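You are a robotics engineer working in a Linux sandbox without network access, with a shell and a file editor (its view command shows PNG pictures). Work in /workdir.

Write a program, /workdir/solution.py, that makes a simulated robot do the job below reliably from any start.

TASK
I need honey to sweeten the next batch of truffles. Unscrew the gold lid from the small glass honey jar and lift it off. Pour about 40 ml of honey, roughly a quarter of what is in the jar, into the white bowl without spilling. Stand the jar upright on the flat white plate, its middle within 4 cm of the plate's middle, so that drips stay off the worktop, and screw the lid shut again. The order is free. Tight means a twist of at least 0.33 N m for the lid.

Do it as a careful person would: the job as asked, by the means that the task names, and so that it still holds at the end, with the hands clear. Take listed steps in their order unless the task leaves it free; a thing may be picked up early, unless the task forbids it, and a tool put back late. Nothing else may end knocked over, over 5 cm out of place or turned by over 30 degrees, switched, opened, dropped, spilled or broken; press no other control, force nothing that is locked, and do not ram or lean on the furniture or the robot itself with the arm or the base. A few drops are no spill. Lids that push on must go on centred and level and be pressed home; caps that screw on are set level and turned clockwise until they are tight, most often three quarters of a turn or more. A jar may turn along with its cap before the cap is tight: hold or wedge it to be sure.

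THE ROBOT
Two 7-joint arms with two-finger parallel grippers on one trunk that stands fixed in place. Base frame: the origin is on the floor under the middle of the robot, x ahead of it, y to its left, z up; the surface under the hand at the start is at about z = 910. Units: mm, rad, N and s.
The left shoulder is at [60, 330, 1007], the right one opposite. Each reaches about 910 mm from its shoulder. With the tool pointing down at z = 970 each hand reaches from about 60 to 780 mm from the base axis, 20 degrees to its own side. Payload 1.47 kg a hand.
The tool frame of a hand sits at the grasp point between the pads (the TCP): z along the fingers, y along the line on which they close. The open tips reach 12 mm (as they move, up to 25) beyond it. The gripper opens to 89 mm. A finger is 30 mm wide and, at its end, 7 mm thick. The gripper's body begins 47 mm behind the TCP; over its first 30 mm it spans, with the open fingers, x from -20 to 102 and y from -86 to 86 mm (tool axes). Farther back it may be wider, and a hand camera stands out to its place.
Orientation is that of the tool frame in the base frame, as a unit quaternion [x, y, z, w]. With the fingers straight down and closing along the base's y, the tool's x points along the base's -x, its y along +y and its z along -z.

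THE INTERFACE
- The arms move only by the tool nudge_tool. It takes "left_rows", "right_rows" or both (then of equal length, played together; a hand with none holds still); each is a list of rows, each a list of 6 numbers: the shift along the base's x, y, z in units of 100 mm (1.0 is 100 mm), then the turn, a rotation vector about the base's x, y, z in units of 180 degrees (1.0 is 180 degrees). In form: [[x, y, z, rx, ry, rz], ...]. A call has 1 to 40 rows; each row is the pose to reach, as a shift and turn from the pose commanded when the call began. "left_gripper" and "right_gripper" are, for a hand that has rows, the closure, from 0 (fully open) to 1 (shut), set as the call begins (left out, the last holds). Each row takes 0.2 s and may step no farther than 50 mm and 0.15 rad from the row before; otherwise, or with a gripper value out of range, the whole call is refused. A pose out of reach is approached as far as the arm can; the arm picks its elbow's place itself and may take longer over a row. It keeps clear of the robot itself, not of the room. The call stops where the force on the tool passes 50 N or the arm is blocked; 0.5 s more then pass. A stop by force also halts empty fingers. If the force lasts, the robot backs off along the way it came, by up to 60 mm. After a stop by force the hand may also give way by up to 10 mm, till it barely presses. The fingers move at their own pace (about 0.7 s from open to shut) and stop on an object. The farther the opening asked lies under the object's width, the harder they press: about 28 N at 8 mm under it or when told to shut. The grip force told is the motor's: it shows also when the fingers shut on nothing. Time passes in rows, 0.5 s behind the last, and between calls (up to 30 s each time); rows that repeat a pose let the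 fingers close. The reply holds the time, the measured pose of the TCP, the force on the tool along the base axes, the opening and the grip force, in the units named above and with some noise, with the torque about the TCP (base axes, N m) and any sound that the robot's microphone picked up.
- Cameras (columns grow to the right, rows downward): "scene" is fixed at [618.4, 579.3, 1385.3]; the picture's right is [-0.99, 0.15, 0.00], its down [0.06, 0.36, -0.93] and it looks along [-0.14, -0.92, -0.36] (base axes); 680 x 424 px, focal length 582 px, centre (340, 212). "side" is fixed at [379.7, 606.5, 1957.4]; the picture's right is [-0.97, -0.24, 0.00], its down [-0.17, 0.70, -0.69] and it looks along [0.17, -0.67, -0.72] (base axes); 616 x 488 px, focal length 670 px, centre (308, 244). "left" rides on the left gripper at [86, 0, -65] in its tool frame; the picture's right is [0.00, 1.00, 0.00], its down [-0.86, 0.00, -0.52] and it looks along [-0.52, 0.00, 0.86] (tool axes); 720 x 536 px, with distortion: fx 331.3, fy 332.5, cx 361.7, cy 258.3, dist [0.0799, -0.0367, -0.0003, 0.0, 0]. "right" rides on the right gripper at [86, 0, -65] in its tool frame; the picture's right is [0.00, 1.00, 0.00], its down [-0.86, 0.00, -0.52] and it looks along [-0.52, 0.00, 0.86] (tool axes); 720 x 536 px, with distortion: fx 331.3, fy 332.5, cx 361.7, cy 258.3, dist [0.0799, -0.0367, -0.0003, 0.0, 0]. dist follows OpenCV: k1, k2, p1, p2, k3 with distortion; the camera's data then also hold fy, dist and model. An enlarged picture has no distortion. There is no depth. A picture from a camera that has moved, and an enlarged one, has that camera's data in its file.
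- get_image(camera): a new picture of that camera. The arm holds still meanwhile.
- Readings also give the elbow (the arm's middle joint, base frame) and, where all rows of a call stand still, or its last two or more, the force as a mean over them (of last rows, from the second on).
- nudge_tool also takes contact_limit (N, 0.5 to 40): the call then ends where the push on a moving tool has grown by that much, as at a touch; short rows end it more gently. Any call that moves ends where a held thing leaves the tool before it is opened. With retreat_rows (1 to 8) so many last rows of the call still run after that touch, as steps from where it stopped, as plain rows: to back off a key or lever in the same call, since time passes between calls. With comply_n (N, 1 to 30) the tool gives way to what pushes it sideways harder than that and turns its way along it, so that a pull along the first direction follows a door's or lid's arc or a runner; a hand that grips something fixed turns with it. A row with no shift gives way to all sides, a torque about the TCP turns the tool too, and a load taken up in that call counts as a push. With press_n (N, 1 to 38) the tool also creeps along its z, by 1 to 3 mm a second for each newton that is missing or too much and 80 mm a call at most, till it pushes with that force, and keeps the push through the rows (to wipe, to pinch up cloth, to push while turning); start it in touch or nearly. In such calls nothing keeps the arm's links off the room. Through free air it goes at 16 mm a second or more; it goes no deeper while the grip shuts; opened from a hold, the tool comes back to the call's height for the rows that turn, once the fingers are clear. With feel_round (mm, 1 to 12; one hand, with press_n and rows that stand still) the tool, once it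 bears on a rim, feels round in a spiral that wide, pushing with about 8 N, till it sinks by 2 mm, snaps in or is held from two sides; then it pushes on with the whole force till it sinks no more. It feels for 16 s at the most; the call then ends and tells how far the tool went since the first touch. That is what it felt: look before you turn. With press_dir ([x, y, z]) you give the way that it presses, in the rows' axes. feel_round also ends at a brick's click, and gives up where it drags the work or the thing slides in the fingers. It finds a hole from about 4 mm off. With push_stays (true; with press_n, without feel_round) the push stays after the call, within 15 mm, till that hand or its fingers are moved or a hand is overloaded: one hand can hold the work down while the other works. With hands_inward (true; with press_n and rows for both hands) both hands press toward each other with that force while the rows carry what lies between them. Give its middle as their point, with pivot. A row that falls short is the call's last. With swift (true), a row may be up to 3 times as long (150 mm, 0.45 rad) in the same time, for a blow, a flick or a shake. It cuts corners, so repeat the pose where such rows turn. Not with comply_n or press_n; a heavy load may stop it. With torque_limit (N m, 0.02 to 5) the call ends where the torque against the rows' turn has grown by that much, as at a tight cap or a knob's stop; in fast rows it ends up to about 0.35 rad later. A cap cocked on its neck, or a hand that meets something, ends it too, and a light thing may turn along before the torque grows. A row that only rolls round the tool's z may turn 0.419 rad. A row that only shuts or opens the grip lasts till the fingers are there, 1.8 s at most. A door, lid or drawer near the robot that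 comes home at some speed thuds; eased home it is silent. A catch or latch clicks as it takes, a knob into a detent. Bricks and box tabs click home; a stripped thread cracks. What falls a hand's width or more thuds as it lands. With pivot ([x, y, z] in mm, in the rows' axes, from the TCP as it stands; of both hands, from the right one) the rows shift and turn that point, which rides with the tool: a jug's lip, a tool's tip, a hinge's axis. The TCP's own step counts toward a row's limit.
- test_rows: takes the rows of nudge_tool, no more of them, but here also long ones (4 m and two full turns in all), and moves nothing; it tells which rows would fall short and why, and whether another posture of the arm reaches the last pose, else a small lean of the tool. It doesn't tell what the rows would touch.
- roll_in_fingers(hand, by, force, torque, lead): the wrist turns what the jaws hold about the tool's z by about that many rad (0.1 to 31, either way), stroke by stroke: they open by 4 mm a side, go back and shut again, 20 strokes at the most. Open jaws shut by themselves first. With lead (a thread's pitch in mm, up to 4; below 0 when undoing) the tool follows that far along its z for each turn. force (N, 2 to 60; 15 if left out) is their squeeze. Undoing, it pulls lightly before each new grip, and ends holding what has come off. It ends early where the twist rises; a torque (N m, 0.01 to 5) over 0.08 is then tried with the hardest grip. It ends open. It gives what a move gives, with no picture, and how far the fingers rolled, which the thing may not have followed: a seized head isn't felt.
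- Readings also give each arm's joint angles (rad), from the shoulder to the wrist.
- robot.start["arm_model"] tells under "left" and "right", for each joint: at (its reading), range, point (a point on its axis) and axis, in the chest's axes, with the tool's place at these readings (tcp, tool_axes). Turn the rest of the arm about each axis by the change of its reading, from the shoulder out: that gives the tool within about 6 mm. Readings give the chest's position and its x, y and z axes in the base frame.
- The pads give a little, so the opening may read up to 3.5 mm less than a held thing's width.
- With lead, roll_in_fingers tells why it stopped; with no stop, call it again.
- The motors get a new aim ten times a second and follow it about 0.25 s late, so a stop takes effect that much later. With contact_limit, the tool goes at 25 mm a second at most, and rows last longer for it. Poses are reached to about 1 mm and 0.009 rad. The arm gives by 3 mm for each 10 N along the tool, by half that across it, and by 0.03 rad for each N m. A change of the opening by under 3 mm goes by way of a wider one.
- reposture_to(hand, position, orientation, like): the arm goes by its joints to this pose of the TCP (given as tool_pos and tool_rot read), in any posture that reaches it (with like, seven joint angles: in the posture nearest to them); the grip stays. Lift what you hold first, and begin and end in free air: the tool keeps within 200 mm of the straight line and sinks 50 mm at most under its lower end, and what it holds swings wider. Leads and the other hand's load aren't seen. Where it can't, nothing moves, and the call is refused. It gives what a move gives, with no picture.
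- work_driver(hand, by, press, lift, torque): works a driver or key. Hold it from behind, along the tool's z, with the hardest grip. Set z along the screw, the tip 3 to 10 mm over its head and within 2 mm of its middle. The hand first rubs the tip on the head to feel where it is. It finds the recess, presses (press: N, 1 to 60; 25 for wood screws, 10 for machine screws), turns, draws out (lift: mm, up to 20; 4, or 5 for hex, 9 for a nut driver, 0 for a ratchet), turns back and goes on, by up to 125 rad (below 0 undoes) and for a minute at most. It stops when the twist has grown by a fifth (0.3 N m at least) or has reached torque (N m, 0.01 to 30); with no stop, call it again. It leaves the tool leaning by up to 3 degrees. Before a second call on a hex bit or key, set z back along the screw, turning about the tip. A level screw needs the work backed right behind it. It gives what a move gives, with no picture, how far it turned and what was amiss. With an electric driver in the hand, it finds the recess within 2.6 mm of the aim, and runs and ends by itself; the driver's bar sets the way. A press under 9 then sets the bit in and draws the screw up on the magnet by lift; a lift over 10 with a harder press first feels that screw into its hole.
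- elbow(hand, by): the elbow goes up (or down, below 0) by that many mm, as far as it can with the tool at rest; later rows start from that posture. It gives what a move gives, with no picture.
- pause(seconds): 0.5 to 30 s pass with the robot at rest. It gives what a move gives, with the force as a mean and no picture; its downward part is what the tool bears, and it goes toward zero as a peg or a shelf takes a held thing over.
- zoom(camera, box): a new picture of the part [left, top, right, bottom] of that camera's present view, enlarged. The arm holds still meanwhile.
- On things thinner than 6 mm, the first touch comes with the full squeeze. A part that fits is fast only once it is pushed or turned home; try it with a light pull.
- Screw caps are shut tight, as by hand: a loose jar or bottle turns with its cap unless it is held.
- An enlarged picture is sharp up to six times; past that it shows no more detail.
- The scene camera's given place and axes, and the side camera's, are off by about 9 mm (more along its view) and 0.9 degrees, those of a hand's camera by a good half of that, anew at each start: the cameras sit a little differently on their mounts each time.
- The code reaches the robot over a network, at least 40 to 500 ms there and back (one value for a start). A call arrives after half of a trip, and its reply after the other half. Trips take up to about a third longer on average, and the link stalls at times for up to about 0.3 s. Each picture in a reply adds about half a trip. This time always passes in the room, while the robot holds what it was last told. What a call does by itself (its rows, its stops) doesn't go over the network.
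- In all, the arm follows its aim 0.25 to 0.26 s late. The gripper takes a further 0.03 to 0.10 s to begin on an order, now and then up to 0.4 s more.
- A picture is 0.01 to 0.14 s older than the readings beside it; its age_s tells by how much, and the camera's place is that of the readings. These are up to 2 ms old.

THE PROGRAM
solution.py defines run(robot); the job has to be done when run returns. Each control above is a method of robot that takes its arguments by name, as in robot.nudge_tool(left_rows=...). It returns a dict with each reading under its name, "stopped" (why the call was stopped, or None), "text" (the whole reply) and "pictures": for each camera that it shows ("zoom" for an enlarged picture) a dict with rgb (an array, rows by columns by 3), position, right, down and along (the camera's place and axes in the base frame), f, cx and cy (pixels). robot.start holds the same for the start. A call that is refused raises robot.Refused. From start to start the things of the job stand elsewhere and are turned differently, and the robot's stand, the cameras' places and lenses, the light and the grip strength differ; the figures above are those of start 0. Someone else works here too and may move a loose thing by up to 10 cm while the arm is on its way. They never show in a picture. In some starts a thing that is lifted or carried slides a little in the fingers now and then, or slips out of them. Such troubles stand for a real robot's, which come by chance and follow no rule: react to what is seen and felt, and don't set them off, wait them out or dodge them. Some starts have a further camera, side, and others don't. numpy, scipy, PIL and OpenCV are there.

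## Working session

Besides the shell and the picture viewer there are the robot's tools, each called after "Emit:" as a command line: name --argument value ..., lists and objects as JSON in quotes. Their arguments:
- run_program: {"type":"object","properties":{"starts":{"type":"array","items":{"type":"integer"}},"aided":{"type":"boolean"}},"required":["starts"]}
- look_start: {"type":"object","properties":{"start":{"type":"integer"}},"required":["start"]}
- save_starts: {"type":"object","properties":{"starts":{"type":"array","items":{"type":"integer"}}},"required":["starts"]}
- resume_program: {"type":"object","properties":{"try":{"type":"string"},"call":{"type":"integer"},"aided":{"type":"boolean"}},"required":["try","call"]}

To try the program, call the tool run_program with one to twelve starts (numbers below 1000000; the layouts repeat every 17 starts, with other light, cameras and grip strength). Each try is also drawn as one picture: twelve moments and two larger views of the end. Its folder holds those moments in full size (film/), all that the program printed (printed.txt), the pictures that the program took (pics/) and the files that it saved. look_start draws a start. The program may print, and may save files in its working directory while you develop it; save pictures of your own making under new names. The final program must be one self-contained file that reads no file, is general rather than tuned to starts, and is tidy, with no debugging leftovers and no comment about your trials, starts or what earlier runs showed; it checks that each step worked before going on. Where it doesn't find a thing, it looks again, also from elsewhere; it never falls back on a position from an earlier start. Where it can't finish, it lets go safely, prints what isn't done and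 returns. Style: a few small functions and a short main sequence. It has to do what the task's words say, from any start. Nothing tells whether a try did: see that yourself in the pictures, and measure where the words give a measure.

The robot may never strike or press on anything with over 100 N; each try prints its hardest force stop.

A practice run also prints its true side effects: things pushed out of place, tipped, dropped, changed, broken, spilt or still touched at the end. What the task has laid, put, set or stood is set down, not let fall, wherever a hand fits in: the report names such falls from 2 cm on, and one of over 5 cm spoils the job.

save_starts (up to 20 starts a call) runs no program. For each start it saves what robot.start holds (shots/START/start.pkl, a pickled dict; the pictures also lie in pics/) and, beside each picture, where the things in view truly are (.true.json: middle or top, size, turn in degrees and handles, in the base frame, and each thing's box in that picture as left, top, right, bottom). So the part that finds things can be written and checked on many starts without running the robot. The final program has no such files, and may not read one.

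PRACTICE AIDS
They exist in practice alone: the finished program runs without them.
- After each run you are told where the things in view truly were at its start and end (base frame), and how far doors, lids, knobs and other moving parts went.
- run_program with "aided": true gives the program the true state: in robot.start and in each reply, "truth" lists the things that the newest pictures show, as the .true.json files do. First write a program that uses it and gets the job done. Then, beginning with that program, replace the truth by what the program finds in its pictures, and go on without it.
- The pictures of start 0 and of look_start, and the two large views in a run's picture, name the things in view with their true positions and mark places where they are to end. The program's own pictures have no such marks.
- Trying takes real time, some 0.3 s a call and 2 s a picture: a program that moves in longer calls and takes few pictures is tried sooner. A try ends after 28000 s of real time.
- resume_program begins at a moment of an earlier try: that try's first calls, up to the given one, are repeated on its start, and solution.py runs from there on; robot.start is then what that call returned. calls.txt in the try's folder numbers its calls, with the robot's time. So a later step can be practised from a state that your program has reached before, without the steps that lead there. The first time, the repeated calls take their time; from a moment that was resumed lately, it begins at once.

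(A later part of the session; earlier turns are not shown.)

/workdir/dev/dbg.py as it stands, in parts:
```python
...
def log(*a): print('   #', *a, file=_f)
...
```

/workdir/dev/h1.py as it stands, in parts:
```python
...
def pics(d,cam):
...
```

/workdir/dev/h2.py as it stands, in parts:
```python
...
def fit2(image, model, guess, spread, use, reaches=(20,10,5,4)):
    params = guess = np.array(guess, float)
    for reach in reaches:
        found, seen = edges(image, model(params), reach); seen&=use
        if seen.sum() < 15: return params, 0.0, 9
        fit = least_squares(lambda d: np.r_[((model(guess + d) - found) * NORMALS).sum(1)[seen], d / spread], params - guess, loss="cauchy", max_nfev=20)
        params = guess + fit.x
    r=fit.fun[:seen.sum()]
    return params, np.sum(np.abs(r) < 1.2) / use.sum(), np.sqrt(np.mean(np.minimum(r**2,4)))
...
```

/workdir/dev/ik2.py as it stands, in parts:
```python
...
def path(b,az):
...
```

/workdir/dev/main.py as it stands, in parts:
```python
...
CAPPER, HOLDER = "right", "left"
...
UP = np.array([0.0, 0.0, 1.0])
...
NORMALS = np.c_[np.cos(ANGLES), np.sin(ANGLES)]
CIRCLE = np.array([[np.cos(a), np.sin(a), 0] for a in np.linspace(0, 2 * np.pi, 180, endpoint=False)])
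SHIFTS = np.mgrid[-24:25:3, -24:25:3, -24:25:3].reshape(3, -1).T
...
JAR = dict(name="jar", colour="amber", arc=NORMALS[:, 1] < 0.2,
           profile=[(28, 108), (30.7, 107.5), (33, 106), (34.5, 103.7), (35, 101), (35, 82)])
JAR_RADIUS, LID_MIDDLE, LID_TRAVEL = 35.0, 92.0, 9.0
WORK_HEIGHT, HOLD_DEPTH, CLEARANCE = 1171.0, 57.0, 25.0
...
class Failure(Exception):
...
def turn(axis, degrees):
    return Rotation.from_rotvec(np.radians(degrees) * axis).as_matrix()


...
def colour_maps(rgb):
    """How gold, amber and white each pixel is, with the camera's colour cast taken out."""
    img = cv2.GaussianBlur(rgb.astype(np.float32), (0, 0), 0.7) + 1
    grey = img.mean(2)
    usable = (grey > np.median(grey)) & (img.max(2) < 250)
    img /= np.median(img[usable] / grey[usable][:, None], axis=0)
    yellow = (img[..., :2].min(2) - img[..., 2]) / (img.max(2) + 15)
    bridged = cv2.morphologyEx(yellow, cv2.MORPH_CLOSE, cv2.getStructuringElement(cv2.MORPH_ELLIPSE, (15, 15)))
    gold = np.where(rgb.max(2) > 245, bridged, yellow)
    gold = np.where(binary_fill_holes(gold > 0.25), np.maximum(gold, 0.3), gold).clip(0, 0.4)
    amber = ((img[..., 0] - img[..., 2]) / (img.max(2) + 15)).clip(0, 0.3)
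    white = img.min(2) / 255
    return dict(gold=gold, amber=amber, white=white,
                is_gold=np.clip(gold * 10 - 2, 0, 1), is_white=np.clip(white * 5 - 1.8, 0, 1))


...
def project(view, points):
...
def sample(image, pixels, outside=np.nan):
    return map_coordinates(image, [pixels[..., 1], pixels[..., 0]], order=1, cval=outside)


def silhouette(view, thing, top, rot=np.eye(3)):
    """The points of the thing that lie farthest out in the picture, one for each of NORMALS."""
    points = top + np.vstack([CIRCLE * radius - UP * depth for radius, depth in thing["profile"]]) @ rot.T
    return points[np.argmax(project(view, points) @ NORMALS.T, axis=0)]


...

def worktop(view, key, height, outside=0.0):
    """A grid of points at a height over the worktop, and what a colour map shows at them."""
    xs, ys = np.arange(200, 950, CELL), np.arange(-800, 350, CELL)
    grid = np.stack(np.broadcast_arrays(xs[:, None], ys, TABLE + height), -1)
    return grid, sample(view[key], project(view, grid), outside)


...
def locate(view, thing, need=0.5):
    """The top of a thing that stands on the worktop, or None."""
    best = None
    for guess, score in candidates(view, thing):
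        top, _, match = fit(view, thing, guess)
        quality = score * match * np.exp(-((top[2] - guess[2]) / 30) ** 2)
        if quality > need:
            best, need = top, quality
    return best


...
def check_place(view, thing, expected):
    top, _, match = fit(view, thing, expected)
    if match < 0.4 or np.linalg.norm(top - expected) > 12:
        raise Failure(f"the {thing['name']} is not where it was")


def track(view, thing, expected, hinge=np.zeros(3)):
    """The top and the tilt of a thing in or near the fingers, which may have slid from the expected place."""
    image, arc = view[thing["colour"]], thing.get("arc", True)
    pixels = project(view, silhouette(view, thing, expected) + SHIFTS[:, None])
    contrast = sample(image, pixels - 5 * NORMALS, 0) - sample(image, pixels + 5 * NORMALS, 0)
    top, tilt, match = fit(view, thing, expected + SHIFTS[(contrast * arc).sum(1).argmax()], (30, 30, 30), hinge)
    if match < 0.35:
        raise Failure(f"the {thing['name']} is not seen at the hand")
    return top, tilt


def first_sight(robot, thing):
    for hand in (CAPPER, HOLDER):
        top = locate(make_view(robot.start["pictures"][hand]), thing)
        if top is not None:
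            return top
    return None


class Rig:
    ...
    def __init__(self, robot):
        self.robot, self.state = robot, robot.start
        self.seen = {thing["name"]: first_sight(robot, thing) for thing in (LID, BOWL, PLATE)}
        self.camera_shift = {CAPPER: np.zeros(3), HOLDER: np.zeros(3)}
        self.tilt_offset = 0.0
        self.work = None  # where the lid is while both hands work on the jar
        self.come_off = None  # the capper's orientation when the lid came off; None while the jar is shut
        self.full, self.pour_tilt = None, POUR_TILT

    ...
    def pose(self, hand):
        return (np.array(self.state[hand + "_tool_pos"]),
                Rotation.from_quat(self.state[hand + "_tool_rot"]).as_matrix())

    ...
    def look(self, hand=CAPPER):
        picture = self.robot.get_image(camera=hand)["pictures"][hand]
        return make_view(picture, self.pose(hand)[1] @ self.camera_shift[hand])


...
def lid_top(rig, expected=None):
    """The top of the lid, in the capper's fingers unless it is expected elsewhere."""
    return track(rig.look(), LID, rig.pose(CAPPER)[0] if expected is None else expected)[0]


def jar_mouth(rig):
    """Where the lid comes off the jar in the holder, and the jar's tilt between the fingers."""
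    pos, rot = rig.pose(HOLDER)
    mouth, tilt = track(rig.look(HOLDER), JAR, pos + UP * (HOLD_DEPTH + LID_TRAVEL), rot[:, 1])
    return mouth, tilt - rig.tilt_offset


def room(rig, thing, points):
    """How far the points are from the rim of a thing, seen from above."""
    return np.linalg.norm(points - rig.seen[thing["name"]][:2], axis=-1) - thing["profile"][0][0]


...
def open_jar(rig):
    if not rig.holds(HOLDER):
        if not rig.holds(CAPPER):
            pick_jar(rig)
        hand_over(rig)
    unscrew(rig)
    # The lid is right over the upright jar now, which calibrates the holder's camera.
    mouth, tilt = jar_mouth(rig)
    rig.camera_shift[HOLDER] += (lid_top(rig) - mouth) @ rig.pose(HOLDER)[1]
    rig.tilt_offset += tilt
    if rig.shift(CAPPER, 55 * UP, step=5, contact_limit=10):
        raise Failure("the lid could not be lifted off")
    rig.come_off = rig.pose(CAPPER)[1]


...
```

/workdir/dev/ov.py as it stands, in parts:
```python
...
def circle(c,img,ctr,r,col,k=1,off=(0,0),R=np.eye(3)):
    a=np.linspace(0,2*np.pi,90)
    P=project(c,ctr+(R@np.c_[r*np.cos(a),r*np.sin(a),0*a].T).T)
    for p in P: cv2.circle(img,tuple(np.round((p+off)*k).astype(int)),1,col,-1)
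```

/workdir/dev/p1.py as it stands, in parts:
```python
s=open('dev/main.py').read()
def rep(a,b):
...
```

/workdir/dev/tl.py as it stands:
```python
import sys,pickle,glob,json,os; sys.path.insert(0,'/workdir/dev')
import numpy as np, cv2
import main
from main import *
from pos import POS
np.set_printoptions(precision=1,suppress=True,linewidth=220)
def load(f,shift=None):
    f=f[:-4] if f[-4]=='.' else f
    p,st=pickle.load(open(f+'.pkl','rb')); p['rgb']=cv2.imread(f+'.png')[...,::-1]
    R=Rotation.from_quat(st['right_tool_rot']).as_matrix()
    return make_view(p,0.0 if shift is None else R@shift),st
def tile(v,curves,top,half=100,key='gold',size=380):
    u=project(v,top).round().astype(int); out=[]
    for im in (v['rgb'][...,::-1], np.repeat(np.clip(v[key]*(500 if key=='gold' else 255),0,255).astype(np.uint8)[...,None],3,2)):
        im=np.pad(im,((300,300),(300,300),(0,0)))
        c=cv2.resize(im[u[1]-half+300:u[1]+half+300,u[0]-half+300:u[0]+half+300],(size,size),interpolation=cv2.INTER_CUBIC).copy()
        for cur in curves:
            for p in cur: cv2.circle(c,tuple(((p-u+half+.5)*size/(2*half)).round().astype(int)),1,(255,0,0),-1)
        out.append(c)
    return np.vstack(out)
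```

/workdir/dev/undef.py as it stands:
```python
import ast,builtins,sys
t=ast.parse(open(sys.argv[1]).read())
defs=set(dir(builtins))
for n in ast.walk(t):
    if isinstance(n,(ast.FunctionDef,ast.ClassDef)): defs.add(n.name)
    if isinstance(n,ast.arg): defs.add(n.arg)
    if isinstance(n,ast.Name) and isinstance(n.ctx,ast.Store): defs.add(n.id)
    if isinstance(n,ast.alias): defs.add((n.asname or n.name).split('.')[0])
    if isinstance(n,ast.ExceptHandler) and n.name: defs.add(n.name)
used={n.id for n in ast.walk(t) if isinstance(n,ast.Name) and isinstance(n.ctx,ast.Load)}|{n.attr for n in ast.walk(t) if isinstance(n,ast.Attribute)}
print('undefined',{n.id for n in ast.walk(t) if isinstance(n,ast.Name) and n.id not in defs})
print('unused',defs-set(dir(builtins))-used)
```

View /workdir/dev/m.png

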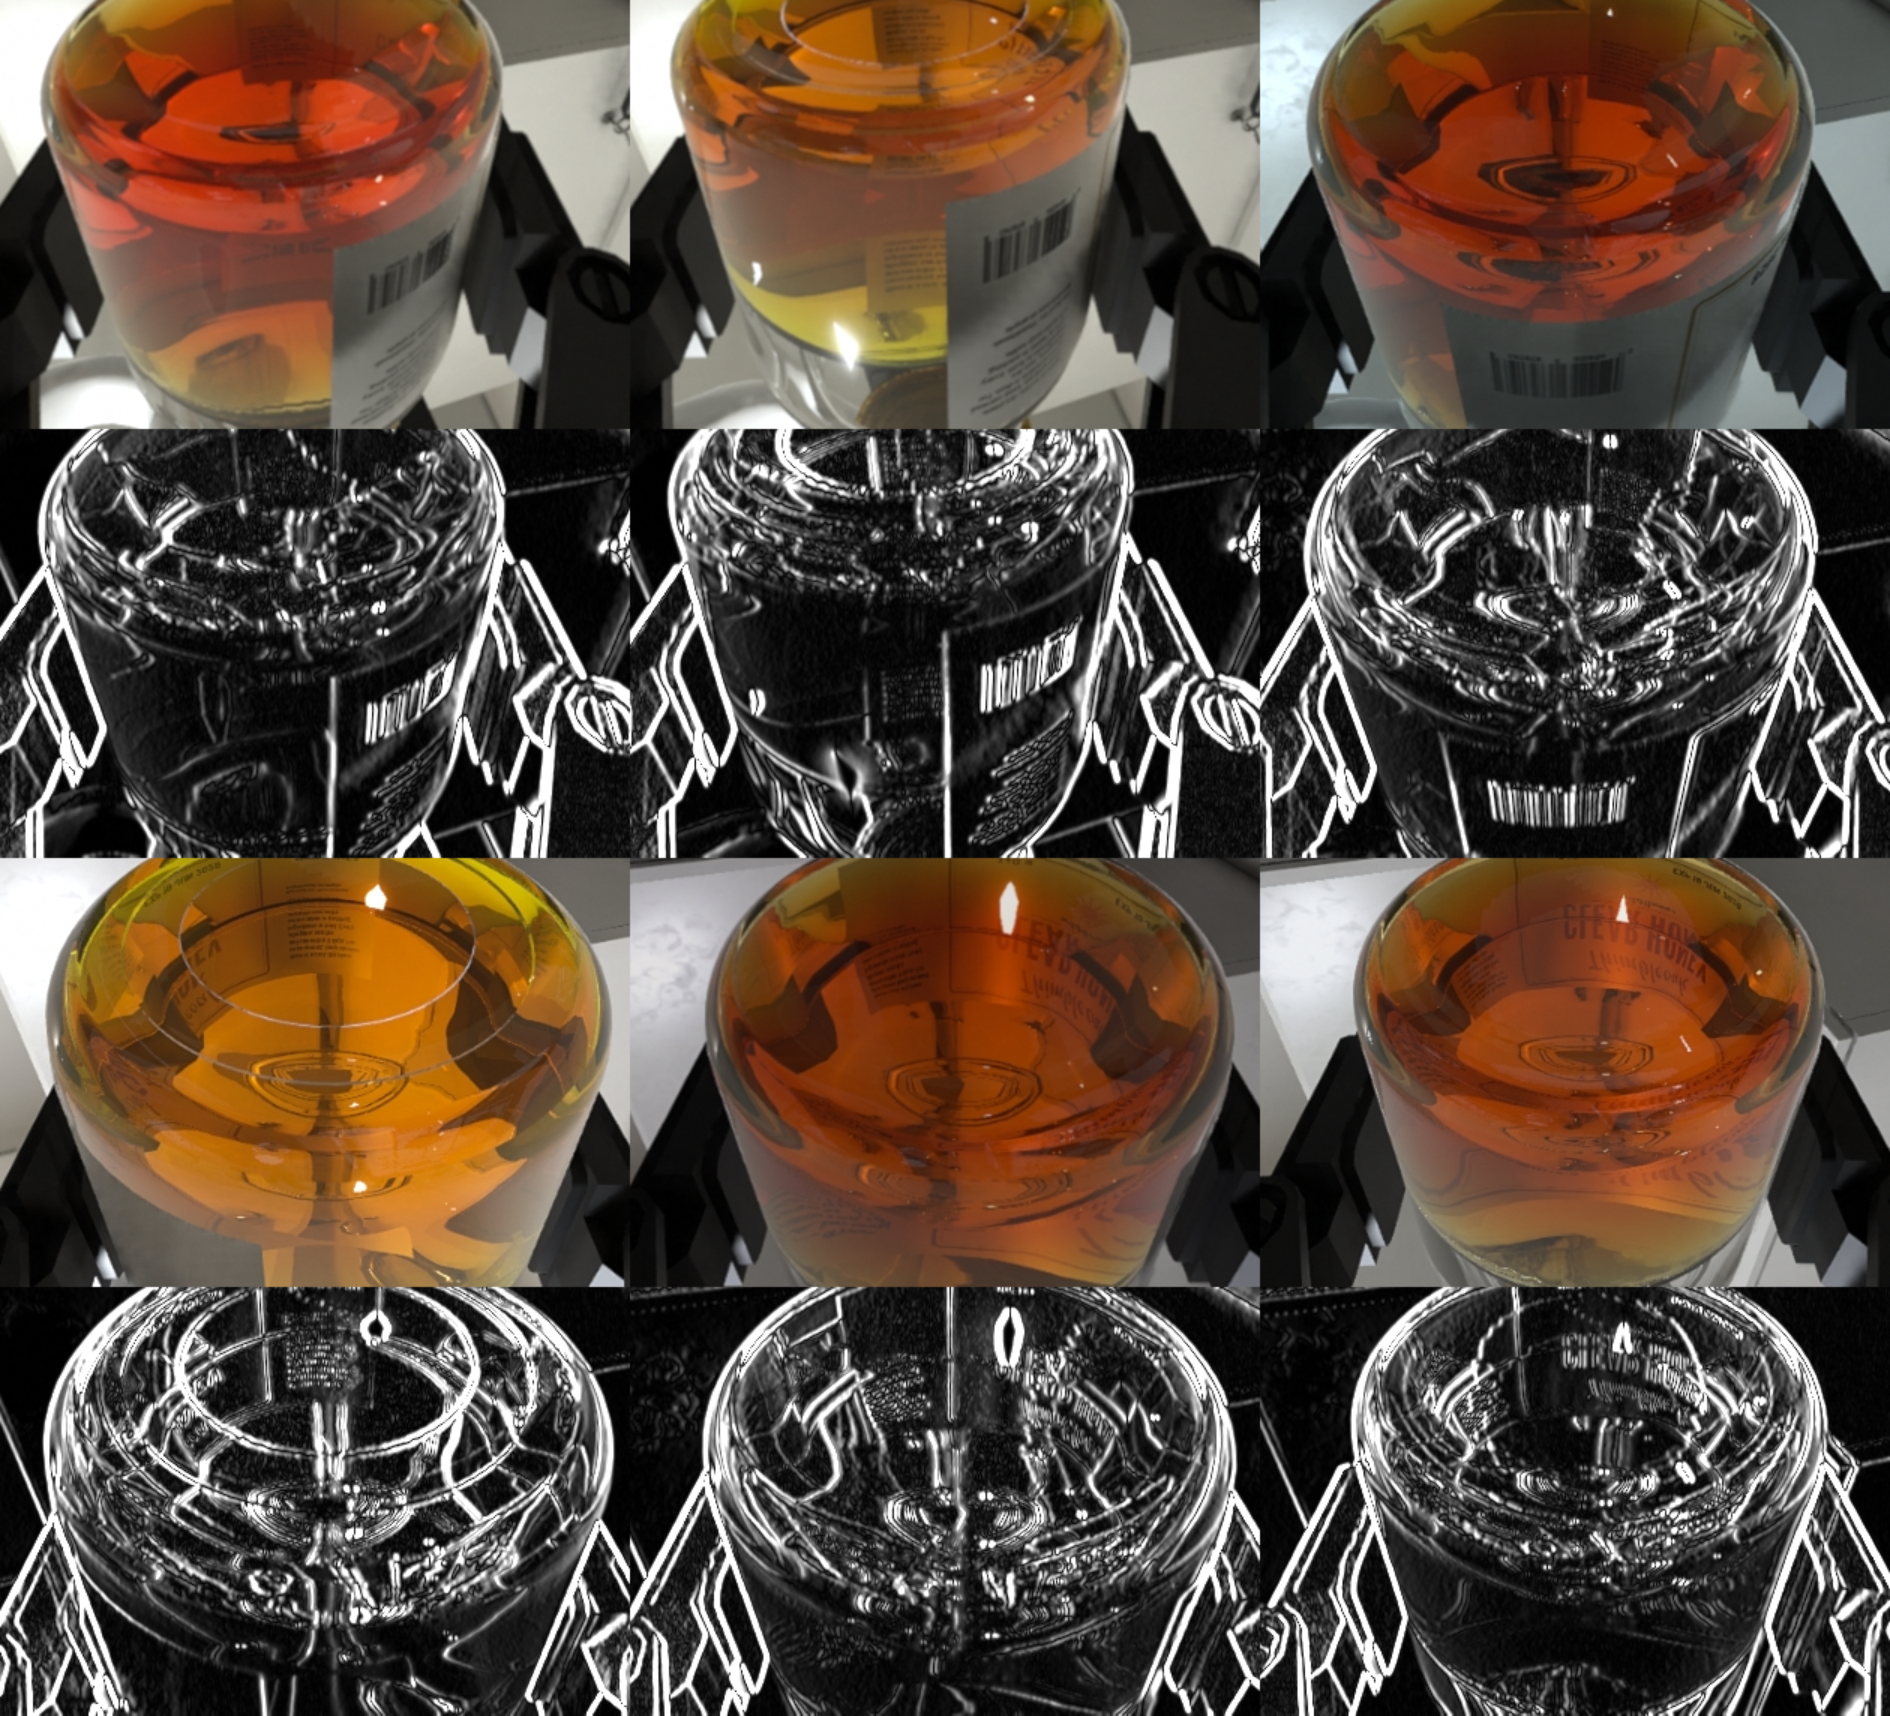

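```bash
cd /workdir; cp dev/main.py dev/main_v5.py; cat > dev/p2.py <<'E'
s=open('dev/main.py').read()
def rep(a,b):
    global s
    assert s.count(a)==1,(s.count(a),a)
    s=s.replace(a,b)
def between(a,b,new):
    global s
    i=s.index(a); j=s.index(b,i) if b else len(s)
    s=s[:i]+new+s[j:]
between('def silhouette(','def worktop(','''def silhouette(view, thing, top):
    """The points of the thing that lie farthest out in the picture, one for each of NORMALS."""
    points = top + np.vstack([CIRCLE * radius - UP * depth for radius, depth in thing["profile"]])
    return points[np.argmax(project(view, points) @ NORMALS.T, axis=0)]


def edges(image, pixels, normals, reach):
    """The steepest fall of the image near each outline pixel, and whether it is a clear one."""
    steps = np.arange(-reach - 1, reach + 1.1, 0.25)
    values = sample(image, pixels[:, None] + steps[:, None] * normals[:, None])
    drop = np.nan_to_num(values[:, :-8] - values[:, 8:])
    return pixels + steps[4:-4][drop.argmax(1), None] * normals, drop.max(1) > 0.07


def fit(image, outline, normals, slack):
    """The parameters that lay an outline on the image's edges, and the share of it that matches."""
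    params = np.zeros(len(slack))
    for reach in (12, 6, 4):
        found, clear = edges(image, outline(params), normals, reach)
        if clear.sum() < 15:
            return params, 0.0
        result = least_squares(lambda p: np.r_[((outline(p) - found) * normals).sum(1)[clear], p / slack],
                               params, loss="cauchy", max_nfev=20)
        params = result.x
    return params, np.sum(np.abs(result.fun[:-len(slack)]) < 1.2) / len(normals)


def fit_round(view, thing, top, slack=(50, 50, 3)):
    """The top of a round, upright thing near the given place, and how well its outline matches."""
    arc = thing.get("arc", slice(None))
    shift, match = fit(view[thing["colour"]], lambda p: project(view, silhouette(view, thing, top + p)[arc]),
                       NORMALS[arc], slack)
    return top + shift, match


def fit_sides(view, middle, hinge):
    """A point on the held jar's axis and its tilt about the hinge, from its sides against the dark fingers."""
    def outline(p):
        centre, axis = middle + np.r_[p[:2], 0], turn(hinge, p[2]) @ UP
        across = np.cross(axis, view["position"] - centre)
        angle = np.degrees(np.arcsin(min(1.0, JAR_RADIUS / np.linalg.norm(across))))
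        across *= JAR_RADIUS / np.linalg.norm(across)
        sides = np.array([-turn(axis, angle) @ across, turn(axis, -angle) @ across])
        return project(view, centre + sides[:, None] + np.linspace(-22, 10, 30)[:, None] * axis).reshape(-1, 2)

    params, match = fit(view["light"], outline, np.repeat([(1.0, 0.0), (-1.0, 0.0)], 30, axis=0), (30, 30, 20))
    if match < 0.5:
        raise Failure("the sides of the jar are not seen")
    return middle + np.r_[params[:2], 0], params[2]


''')
rep('top, _, match = fit(view, thing, guess)','top, match = fit_round(view, thing, guess)')
rep('top, _, match = fit(view, thing, expected)','top, match = fit_round(view, thing, expected)')
between('def track(','def first_sight(','''def track(view, thing, expected):
    """The top of a thing in or near the fingers, which may have slid from the expected place."""
    image, arc = view[thing["colour"]], thing.get("arc", True)
    pixels = project(view, silhouette(view, thing, expected) + SHIFTS[:, None])
    contrast = sample(image, pixels - 5 * NORMALS, 0) - sample(image, pixels + 5 * NORMALS, 0)
    top, match = fit_round(view, thing, expected + SHIFTS[(contrast * arc).sum(1).argmax()], (30, 30, 30))
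    if match < 0.35:
        raise Failure(f"the {thing['name']} is not seen at the hand")
    return top


''')
rep('''    return dict(gold=gold, amber=amber, white=white,
''','''    return dict(gold=gold, amber=amber, white=white, light=np.log(img.max(2).clip(max=80) + 8),
''')
rep('"""How gold, amber and white each','"""How gold, amber, white and light each')
rep('''        self.tilt_offset = 0.0
''','')
rep('''is None else expected)[0]''','''is None else expected)''')
between('''    mouth, tilt = track(rig.look(HOLDER)''','def room(','''    view = rig.look(HOLDER)
    over_foot = track(view, JAR, pos + UP * (HOLD_DEPTH + LID_TRAVEL))
    middle, tilt = fit_sides(view, np.r_[over_foot[:2], pos[2]], rot[:, 1])
    return middle + turn(rot[:, 1], tilt) @ UP * (over_foot[2] - pos[2]), tilt


''')
rep('''    mouth, tilt = jar_mouth(rig)
    rig.camera_shift[HOLDER] += (lid_top(rig) - mouth) @ rig.pose(HOLDER)[1]
    rig.tilt_offset += tilt
''','''    rig.camera_shift[HOLDER] += (lid_top(rig) - jar_mouth(rig)[0]) @ rig.pose(HOLDER)[1]
''')
open('dev/main.py','w').write(s)
E
python dev/p2.py; python dev/undef.py dev/main.py
cat > dev/h7.py <<'E'
import sys; sys.path.insert(0,'/workdir/dev')
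from h1 import *
_fit=main.fit; M=[]
def f2(*a): r=_fit(*a); M.append(round(r[1],2)); return r
main.fit=f2
for d in sys.argv[1:]:
    print(d); ref=None
    for f,tr in pics(d,'left'):
        v,st=load(f); p,R=pose(st,'left'); M.clear()
        if st['left_grasp_force']<8 or abs(R[2,1])>0.1 or 'honey jar' not in tr: continue
        try:
            foot=track(v,JAR,p+66*UP); mid,tilt=fit_sides(v,np.r_[foot[:2],p[2]],R[:,1])
        except Failure as e: print(f,e,M); continue
        ax=turn(R[:,1],tilt)@UP; c=mid+ax*(foot[2]-60-p[2]); err=(c-tr['honey jar'][0])@R
        ref=err if ref is None else ref
        print('  ',f[-4:],'tilt %5.1f true %d'%(tilt,tr['honey jar'][1]),'err',err,'rel',err-ref,'foot-mid',((foot-mid)@R)[1:],M)
E
python dev/h7.py runs/021_start* runs/025_start* runs/020_start*
```

```text
undefined set()
unused {'_', 'run', '__init__'}
runs/021_start27
runs/021_start27/v029 the sides of the jar are not seen [np.float64(0.73), 0.0]
runs/021_start27/v067 the sides of the jar are not seen [np.float64(0.71), np.float64(0.28)]
   v075 tilt  -1.5 true 4 err [ 3.9 -2.6 -2.4] rel [0. 0. 0.] foot-mid [-0.5  2. ] [np.float64(0.76), np.float64(0.55)]
   v078 tilt  -2.7 true 2 err [ 3.9 -2.9 -5.8] rel [ 0.  -0.3 -3.4] foot-mid [-0.3  4.5] [np.float64(0.61), np.float64(0.62)]
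runs/021_start31
runs/021_start31/v028 the sides of the jar are not seen [np.float64(0.85), np.float64(0.25)]
runs/021_start31/v066 the sides of the jar are not seen [np.float64(0.83), np.float64(0.15)]
runs/021_start31/v074 the sides of the jar are not seen [np.float64(0.8), np.float64(0.22)]
runs/021_start34
runs/021_start34/v040 the sides of the jar are not seen [np.float64(0.68), np.float64(0.22)]
   v078 tilt  -0.1 true 2 err [ 6.5 -7.2  3.6] rel [0. 0. 0.] foot-mid [ 0.1 -0.1] [np.float64(0.83), np.float64(0.53)]
runs/021_start34/v092 the sides of the jar are not seen [np.float64(0.68), np.float64(0.18)]
runs/021_start36
runs/021_start36/v028 the sides of the jar are not seen [np.float64(0.73), 0.0]
runs/021_start36/v066 the sides of the jar are not seen [np.float64(0.76), np.float64(0.32)]
runs/021_start36/v073 the sides of the jar are not seen [np.float64(0.73), 0.0]
runs/021_start36/v076 the sides of the jar are not seen [np.float64(0.71), 0.0]
runs/025_start27
runs/025_start27/v035 the sides of the jar are not seen [np.float64(0.73), np.float64(0.28)]
   v073 tilt  -2.6 true 2 err [ 4.3 -2.  -5.4] rel [0. 0. 0.] foot-mid [-0.6  4.1] [np.float64(0.76), np.float64(0.57)]
runs/025_start27/v080 the sides of the jar are not seen [np.float64(0.73), np.float64(0.38)]
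runs/025_start27/v083 the sides of the jar are not seen [np.float64(0.66), np.float64(0.4)]
runs/025_start34
runs/025_start34/v036 the sides of the jar are not seen [np.float64(0.73), np.float64(0.37)]
   v074 tilt  -2.4 true 4 err [ 5.8 -7.3  4.2] rel [0. 0. 0.] foot-mid [0.1 0.9] [np.float64(0.73), np.float64(0.65)]
   v081 tilt  -1.5 true 3 err [ 6.5 -7.7  2.5] rel [ 0.7 -0.4 -1.7] foot-mid [-0.1  1.4] [np.float64(0.83), np.float64(0.65)]
runs/025_start36
   v036 tilt  -0.1 true 0 err [ -0.2   0.8 -10.7] rel [0. 0. 0.] foot-mid [-0.1  6.6] [np.float64(0.83), np.float64(0.52)]
runs/025_start36/v074 the sides of the jar are not seen [np.float64(0.78), np.float64(0.23)]
runs/025_start36/v089 the sides of the jar are not seen [np.float64(0.68), 0.0]
runs/025_start40
runs/025_start40/v035 the sides of the jar are not seen [np.float64(0.66), 0.0]
runs/025_start40/v074 the sides of the jar are not seen [np.float64(0.76), 0.0]
runs/025_start40/v076 the sides of the jar are not seen [np.float64(0.61), np.float64(0.4)]
runs/025_start40/v083 the sides of the jar are not seen [np.float64(0.54), np.float64(0.38)]
runs/025_start40/v086 the sides of the jar are not seen [np.float64(0.83), np.float64(0.43)]
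runs/020_start28
   v029 tilt  -1.2 true 1 err [-7.8  4.2  5.4] rel [0. 0. 0.] foot-mid [-1.5  0.6] [np.float64(0.78), np.float64(0.62)]
   v037 tilt   0.7 true 1 err [-8.   2.5  1.3] rel [-0.2 -1.6 -4.1] foot-mid [-0.2  5.4] [np.float64(0.71), np.float64(0.63)]
   v069 tilt  -1.1 true 1 err [-8.1  5.4  5.4] rel [-0.3  1.3  0. ] foot-mid [-1.5  0.7] [np.float64(0.8), np.float64(0.63)]
   v073 tilt  -0.4 true 0 err [-7.7  4.6  6.3] rel [0.1 0.4 0.9] foot-mid [-2.1 -0.6] [np.float64(0.8), np.float64(0.55)]
runs/020_start29
   v025 tilt  -2.1 true 1 err [ 3.9 -0.1  0.6] rel [0. 0. 0.] foot-mid [0.1 2.3] [np.float64(0.73), np.float64(0.6)]
   v033 tilt  -1.5 true 0 err [ 3.7  0.6 -1.1] rel [-0.2  0.7 -1.7] foot-mid [0.3 4.4] [np.float64(0.76), np.float64(0.67)]
   v065 tilt  -1.9 true 0 err [ 4.  -0.3  0.3] rel [ 0.1 -0.2 -0.3] foot-mid [0.1 3.1] [np.float64(0.78), np.float64(0.62)]
   v070 tilt  -1.6 true 0 err [3.9 0.2 2.3] rel [-0.   0.3  1.7] foot-mid [0.1 0.8] [np.float64(0.73), np.float64(0.52)]
runs/020_start30
   v026 tilt   0.3 true 0 err [-2.8  1.1 -0.1] rel [0. 0. 0.] foot-mid [0.  3.6] [np.float64(0.83), np.float64(0.8)]
   v034 tilt  -2.9 true 0 err [-3.   0.7 -1.5] rel [-0.2 -0.5 -1.3] foot-mid [0.2 5.4] [np.float64(0.78), np.float64(0.95)]
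   v066 tilt  -2.4 true 0 err [-3.2  1.5 -1.9] rel [-0.4  0.4 -1.8] foot-mid [0.2 4.8] [np.float64(0.9), np.float64(0.95)]
   v070 tilt  -2.4 true 0 err [-2.5  0.9 -1. ] rel [ 0.3 -0.3 -0.9] foot-mid [0.3 4.5] [np.float64(0.85), np.float64(0.95)]
runs/020_start31
runs/020_start31/v040 the sides of the jar are not seen [np.float64(0.73), 0.0]
runs/020_start31/v048 the sides of the jar are not seen [np.float64(0.8), 0.0]
runs/020_start31/v080 the sides of the jar are not seen [np.float64(0.85), 0.0]
runs/020_start31/v084 the sides of the jar are not seen [np.float64(0.9), 0.0]
runs/020_start32
runs/020_start32/v027 the sides of the jar are not seen [np.float64(0.85), np.float64(0.08)]
runs/020_start32/v035 the sides of the jar are not seen [np.float64(0.83), np.float64(0.25)]
   v067 tilt   0.2 true 1 err [-5.8  3.1 -0.7] rel [0. 0. 0.] foot-mid [0.3 4.4] [np.float64(0.83), np.float64(0.85)]
runs/020_start32/v072 the sides of the jar are not seen [np.float64(0.9), np.float64(0.1)]
runs/020_start33
   v025 tilt  -2.0 true 0 err [ 0.8 -1.1  2.4] rel [0. 0. 0.] foot-mid [0. 5.] [np.float64(0.93), np.float64(0.9)]
   v033 tilt  -1.6 true 0 err [ 2.  -0.6  1.9] rel [ 1.1  0.5 -0.5] foot-mid [0.1 4.5] [np.float64(0.83), np.float64(0.88)]
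   v065 tilt  -1.8 true 0 err [ 1.6 -0.   2.9] rel [0.7 1.1 0.5] foot-mid [0.6 5.3] [np.float64(0.8), np.float64(0.87)]
   v069 tilt  -1.0 true 0 err [ 0.9 -0.3  2.3] rel [ 0.   0.8 -0.1] foot-mid [0.3 5.1] [np.float64(0.88), np.float64(0.87)]
runs/020_start34
   v025 tilt  -2.7 true 0 err [ 6.4 -6.9  0.9] rel [0. 0. 0.] foot-mid [-0.5  3.7] [np.float64(0.68), np.float64(0.68)]
   v034 tilt  -0.5 true 2 err [ 6.3 -7.6  3.4] rel [-0.1 -0.7  2.5] foot-mid [0.  0.9] [np.float64(0.61), np.float64(0.57)]
   v066 tilt  -3.0 true 6 err [ 6.  -6.5  3. ] rel [-0.4  0.5  2.1] foot-mid [0.1 3.5] [np.float64(0.51), np.float64(0.57)]
   v070 tilt  -5.0 true 6 err [ 5.8 -7.7  4.5] rel [-0.5 -0.8  3.6] foot-mid [0.3 2.5] [np.float64(0.56), np.float64(0.55)]
runs/020_start35
runs/020_start35/v026 the sides of the jar are not seen [np.float64(0.8), np.float64(0.15)]
runs/020_start35/v034 the sides of the jar are not seen [np.float64(0.73), 0.0]
runs/020_start35/v066 the sides of the jar are not seen [np.float64(0.9), np.float64(0.15)]
runs/020_start35/v070 the sides of the jar are not seen [np.float64(0.85), np.float64(0.25)]
runs/020_start36
runs/020_start36/v025 the sides of the jar are not seen [np.float64(0.66), 0.0]
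runs/020_start36/v033 the sides of the jar are not seen [np.float64(0.76), 0.0]
runs/020_start36/v065 the sides of the jar are not seen [np.float64(0.76), 0.0]
runs/020_start36/v069 the sides of the jar are not seen [np.float64(0.73), np.float64(0.22)]
runs/020_start37
runs/020_start37/v025 the sides of the jar are not seen [np.float64(0.85), np.float64(0.17)]
runs/020_start37/v033 the sides of the jar are not seen [np.float64(0.8), np.float64(0.17)]
   v065 tilt   1.5 true 0 err [-3.  -5.2 -0.7] rel [0. 0. 0.] foot-mid [0.1 8.4] [np.float64(0.88), np.float64(0.7)]
runs/020_start37/v069 the sides of the jar are not seen [np.float64(0.78), np.float64(0.37)]
runs/020_start38
   v033 tilt  -2.3 true 0 err [ 3.9 -5.1 -5.6] rel [0. 0. 0.] foot-mid [-0.1  5.8] [np.float64(0.95), np.float64(0.68)]
   v041 tilt  -1.3 true 0 err [ 4.2 -5.8 -4.5] rel [ 0.3 -0.7  1.1] foot-mid [-0.   5.2] [np.float64(0.85), np.float64(0.62)]
   v073 tilt  -2.7 true 0 err [ 4.3 -6.3 -4.7] rel [ 0.4 -1.2  0.8] foot-mid [-0.1  6. ] [np.float64(0.83), np.float64(0.67)]
   v077 tilt  -1.4 true 0 err [ 4.1 -5.2 -4. ] rel [ 0.2 -0.2  1.5] foot-mid [0.  5.3] [np.float64(0.83), np.float64(0.62)]
runs/020_start39
runs/020_start39/v025 the sides of the jar are not seen [np.float64(0.83), np.float64(0.27)]
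runs/020_start39/v033 the sides of the jar are not seen [np.float64(0.76), np.float64(0.22)]
runs/020_start39/v089 the sides of the jar are not seen [np.float64(0.83), 0.0]
runs/020_start39/v093 the sides of the jar are not seen [np.float64(0.85), 0.0]
```

```bash
cd /workdir; python - <<'E'
s=open('dev/main.py').read()
s=s.replace('def fit(image, outline, normals, slack):','def fit(image, outline, normals, slack, reaches=(12, 6, 4)):').replace('for reach in (12, 6, 4):','for reach in reaches:')
s=s.replace('''    params, match = fit(view["light"], outline, np.repeat([(1.0, 0.0), (-1.0, 0.0)], 30, axis=0), (30, 30, 20))
''','''    normals = np.repeat([(1.0, 0.0), (-1.0, 0.0)], 30, axis=0)
    params, match = fit(view["light"], outline, normals, (30, 30, 20), (35, 12, 4))
''')
open('dev/main.py','w').write(s)
E
cat > dev/h8.py <<'E'
import sys; sys.path.insert(0,'/workdir/dev')
from h1 import *
_fit=main.fit; L=[]
def f2(image,outline,normals,*a):
    r=_fit(image,outline,normals,*a); px=outline(r[0]); L.append((outline(0*r[0]),px,*edges(image,px,normals,6),r)); return r
main.fit=f2
out=[]
for f in sys.argv[1:]:
    v,st=load(f); p,R=pose(st,'left')
    foot=track(v,JAR,p+66*UP)
    try: fit_sides(v,np.r_[foot[:2],p[2]],R[:,1])
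    except Failure: pass
    p0,px,found,clear,r=L[-1]; print(f,r,'\n',((found-px)[:,0]).round(1))
    c=cv2.resize(np.clip(v['rgb'][280:536,150:570,::-1]*2.,0,255).astype(np.uint8),None,fx=2.2,fy=2.2,interpolation=cv2.INTER_CUBIC)
    for P,col in ((p0,(0,255,0)),(px,(255,0,0)),(found[clear],(0,0,255))):
        for a in P: cv2.circle(c,tuple(((a-[150,280]+.5)*2.2).round().astype(int)),2,col,-1)
    out.append(c)
cv2.imwrite('dev/m.png',np.vstack([np.hstack(out[i:i+2]) for i in range(0,len(out),2)]))
E
python dev/h8.py runs/025_start34/v036 runs/025_start34/v074 runs/021_start27/v029 runs/025_start36/v074 runs/025_start40/v076 runs/020_start30/v034
```

```text
runs/025_start34/v036 (array([ 0.5, -1.4, -0.2]), 0.0) 
 [-6. -6. -6. -6. -6. -6. -6. -6. -6. -6.  6.  6.  6.  6.  6.  6.  6.  6.  6.  6.  6.  6.  6.  6.  6.  6.  6.  6.  6.  6.  6.  6.  6.  6.  6.  6.  6.  6.  6.  6.  6.  6.  6.  6.  6.  6.  6.  6.  6.  6.  6.  6.  6.  6.
  6.  6.  6.  6.  6.  6.]
runs/025_start34/v074 (array([-6.6, 11. , -4.1]), np.float64(0.45)) 
 [-4.5 -4.8 -5.  -4.5 -4.8 -4.2 -4.5 -4.  -4.5 -4.8 -4.2 -3.8  4.   6.  -3.8 -3.2 -3.  -6.  -6.  -6.  -6.  -6.  -6.  -6.  -6.  -6.  -6.  -6.  -6.  -6.  -2.8 -6.  -6.  -6.  -6.  -5.8 -6.  -5.2 -4.8  6.   4.8  2.5 -0.8
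 -3.  -6.   6.   6.   6.   6.   6.   6.   6.   6.   6.   6.   6.   6.   6.   6.   6. ]
runs/021_start27/v029 (array([-2.1,  5.6, -9.9]), np.float64(0.26666666666666666)) 
 [-6.  -6.  -6.   6.   6.   6.   6.   5.8  5.2  4.8  3.5  3.   2.8  1.5  1.   0.5 -0.8 -1.2 -1.8 -3.  -3.5 -2.8 -0.2  1.2  2.8  4.2  6.  -6.  -6.  -6.  -1.   0.2  0.5  1.8  2.8  3.   3.5  4.5  5.   6.   6.   6.   6.
 -6.   2.5  2.8  0.  -6.   0.5 -2.   6.   6.   4.2  2.5  0.  -6.  -6.   6.   6.   6. ]
runs/025_start36/v074 (array([ -3. ,   4.3, -23.9]), np.float64(0.15)) 
 [-6.  -6.  -6.  -6.  -6.  -6.  -6.  -6.  -6.  -6.  -6.  -6.  -6.  -6.  -6.  -6.  -6.  -6.  -6.  -6.  -6.   6.   6.   4.2  2.5  0.5 -1.  -2.   6.   5.5  6.   6.   6.   6.   6.   6.   6.   6.   6.   6.   6.   6.   6.
 -6.  -6.  -4.8 -3.  -1.   0.8  1.5  3.5 -2.8 -1.   0.8  0.5 -0.8 -2.8 -2.  -0.2 -5.5]
runs/025_start40/v076 (array([-2. ,  6.9, -1.3]), np.float64(0.26666666666666666)) 
 [ 6.   5.2  4.8  4.   4.2  3.8  4.   3.5  3.5  3.   3.2  3.2 -2.5  0.5  2.8  5.  -6.  -6.  -6.  -6.  -6.  -6.  -6.  -6.  -6.  -6.  -6.  -6.  -6.  -6.  -3.2 -2.5 -2.5 -1.8 -1.  -1.2 -0.5 -0.5  0.2 -0.5 -3.8 -5.8 -6.
 -6.  -6.  -6.  -1.8 -3.8 -5.5 -5.8  6.   6.   6.   6.   6.   6.   6.   6.   6.   6. ]
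runs/020_start30/v034 (array([ -2.7,  13.9, -26.5]), np.float64(0.25)) 
 [ 4.   2.   1.2 -0.8 -1.8 -2.8 -4.5 -5.5 -0.5  1.8  3.8  5.8  6.   6.  -3.8 -4.8  6.   6.   6.   4.5  2.5  1.5 -0.2 -2.2 -3.2 -5.  -6.  -6.  -4.8  0.2 -2.2 -1.2  0.5  1.5  2.5  4.2  5.2  6.   2.   0.  -2.  -4.2 -6.
 -6.  -6.  -6.  -6.  -6.  -5.8 -4.8 -3.  -2.   0.   1.8  0.8 -0.5 -0.5  0.5 -5.5  4.2]
```

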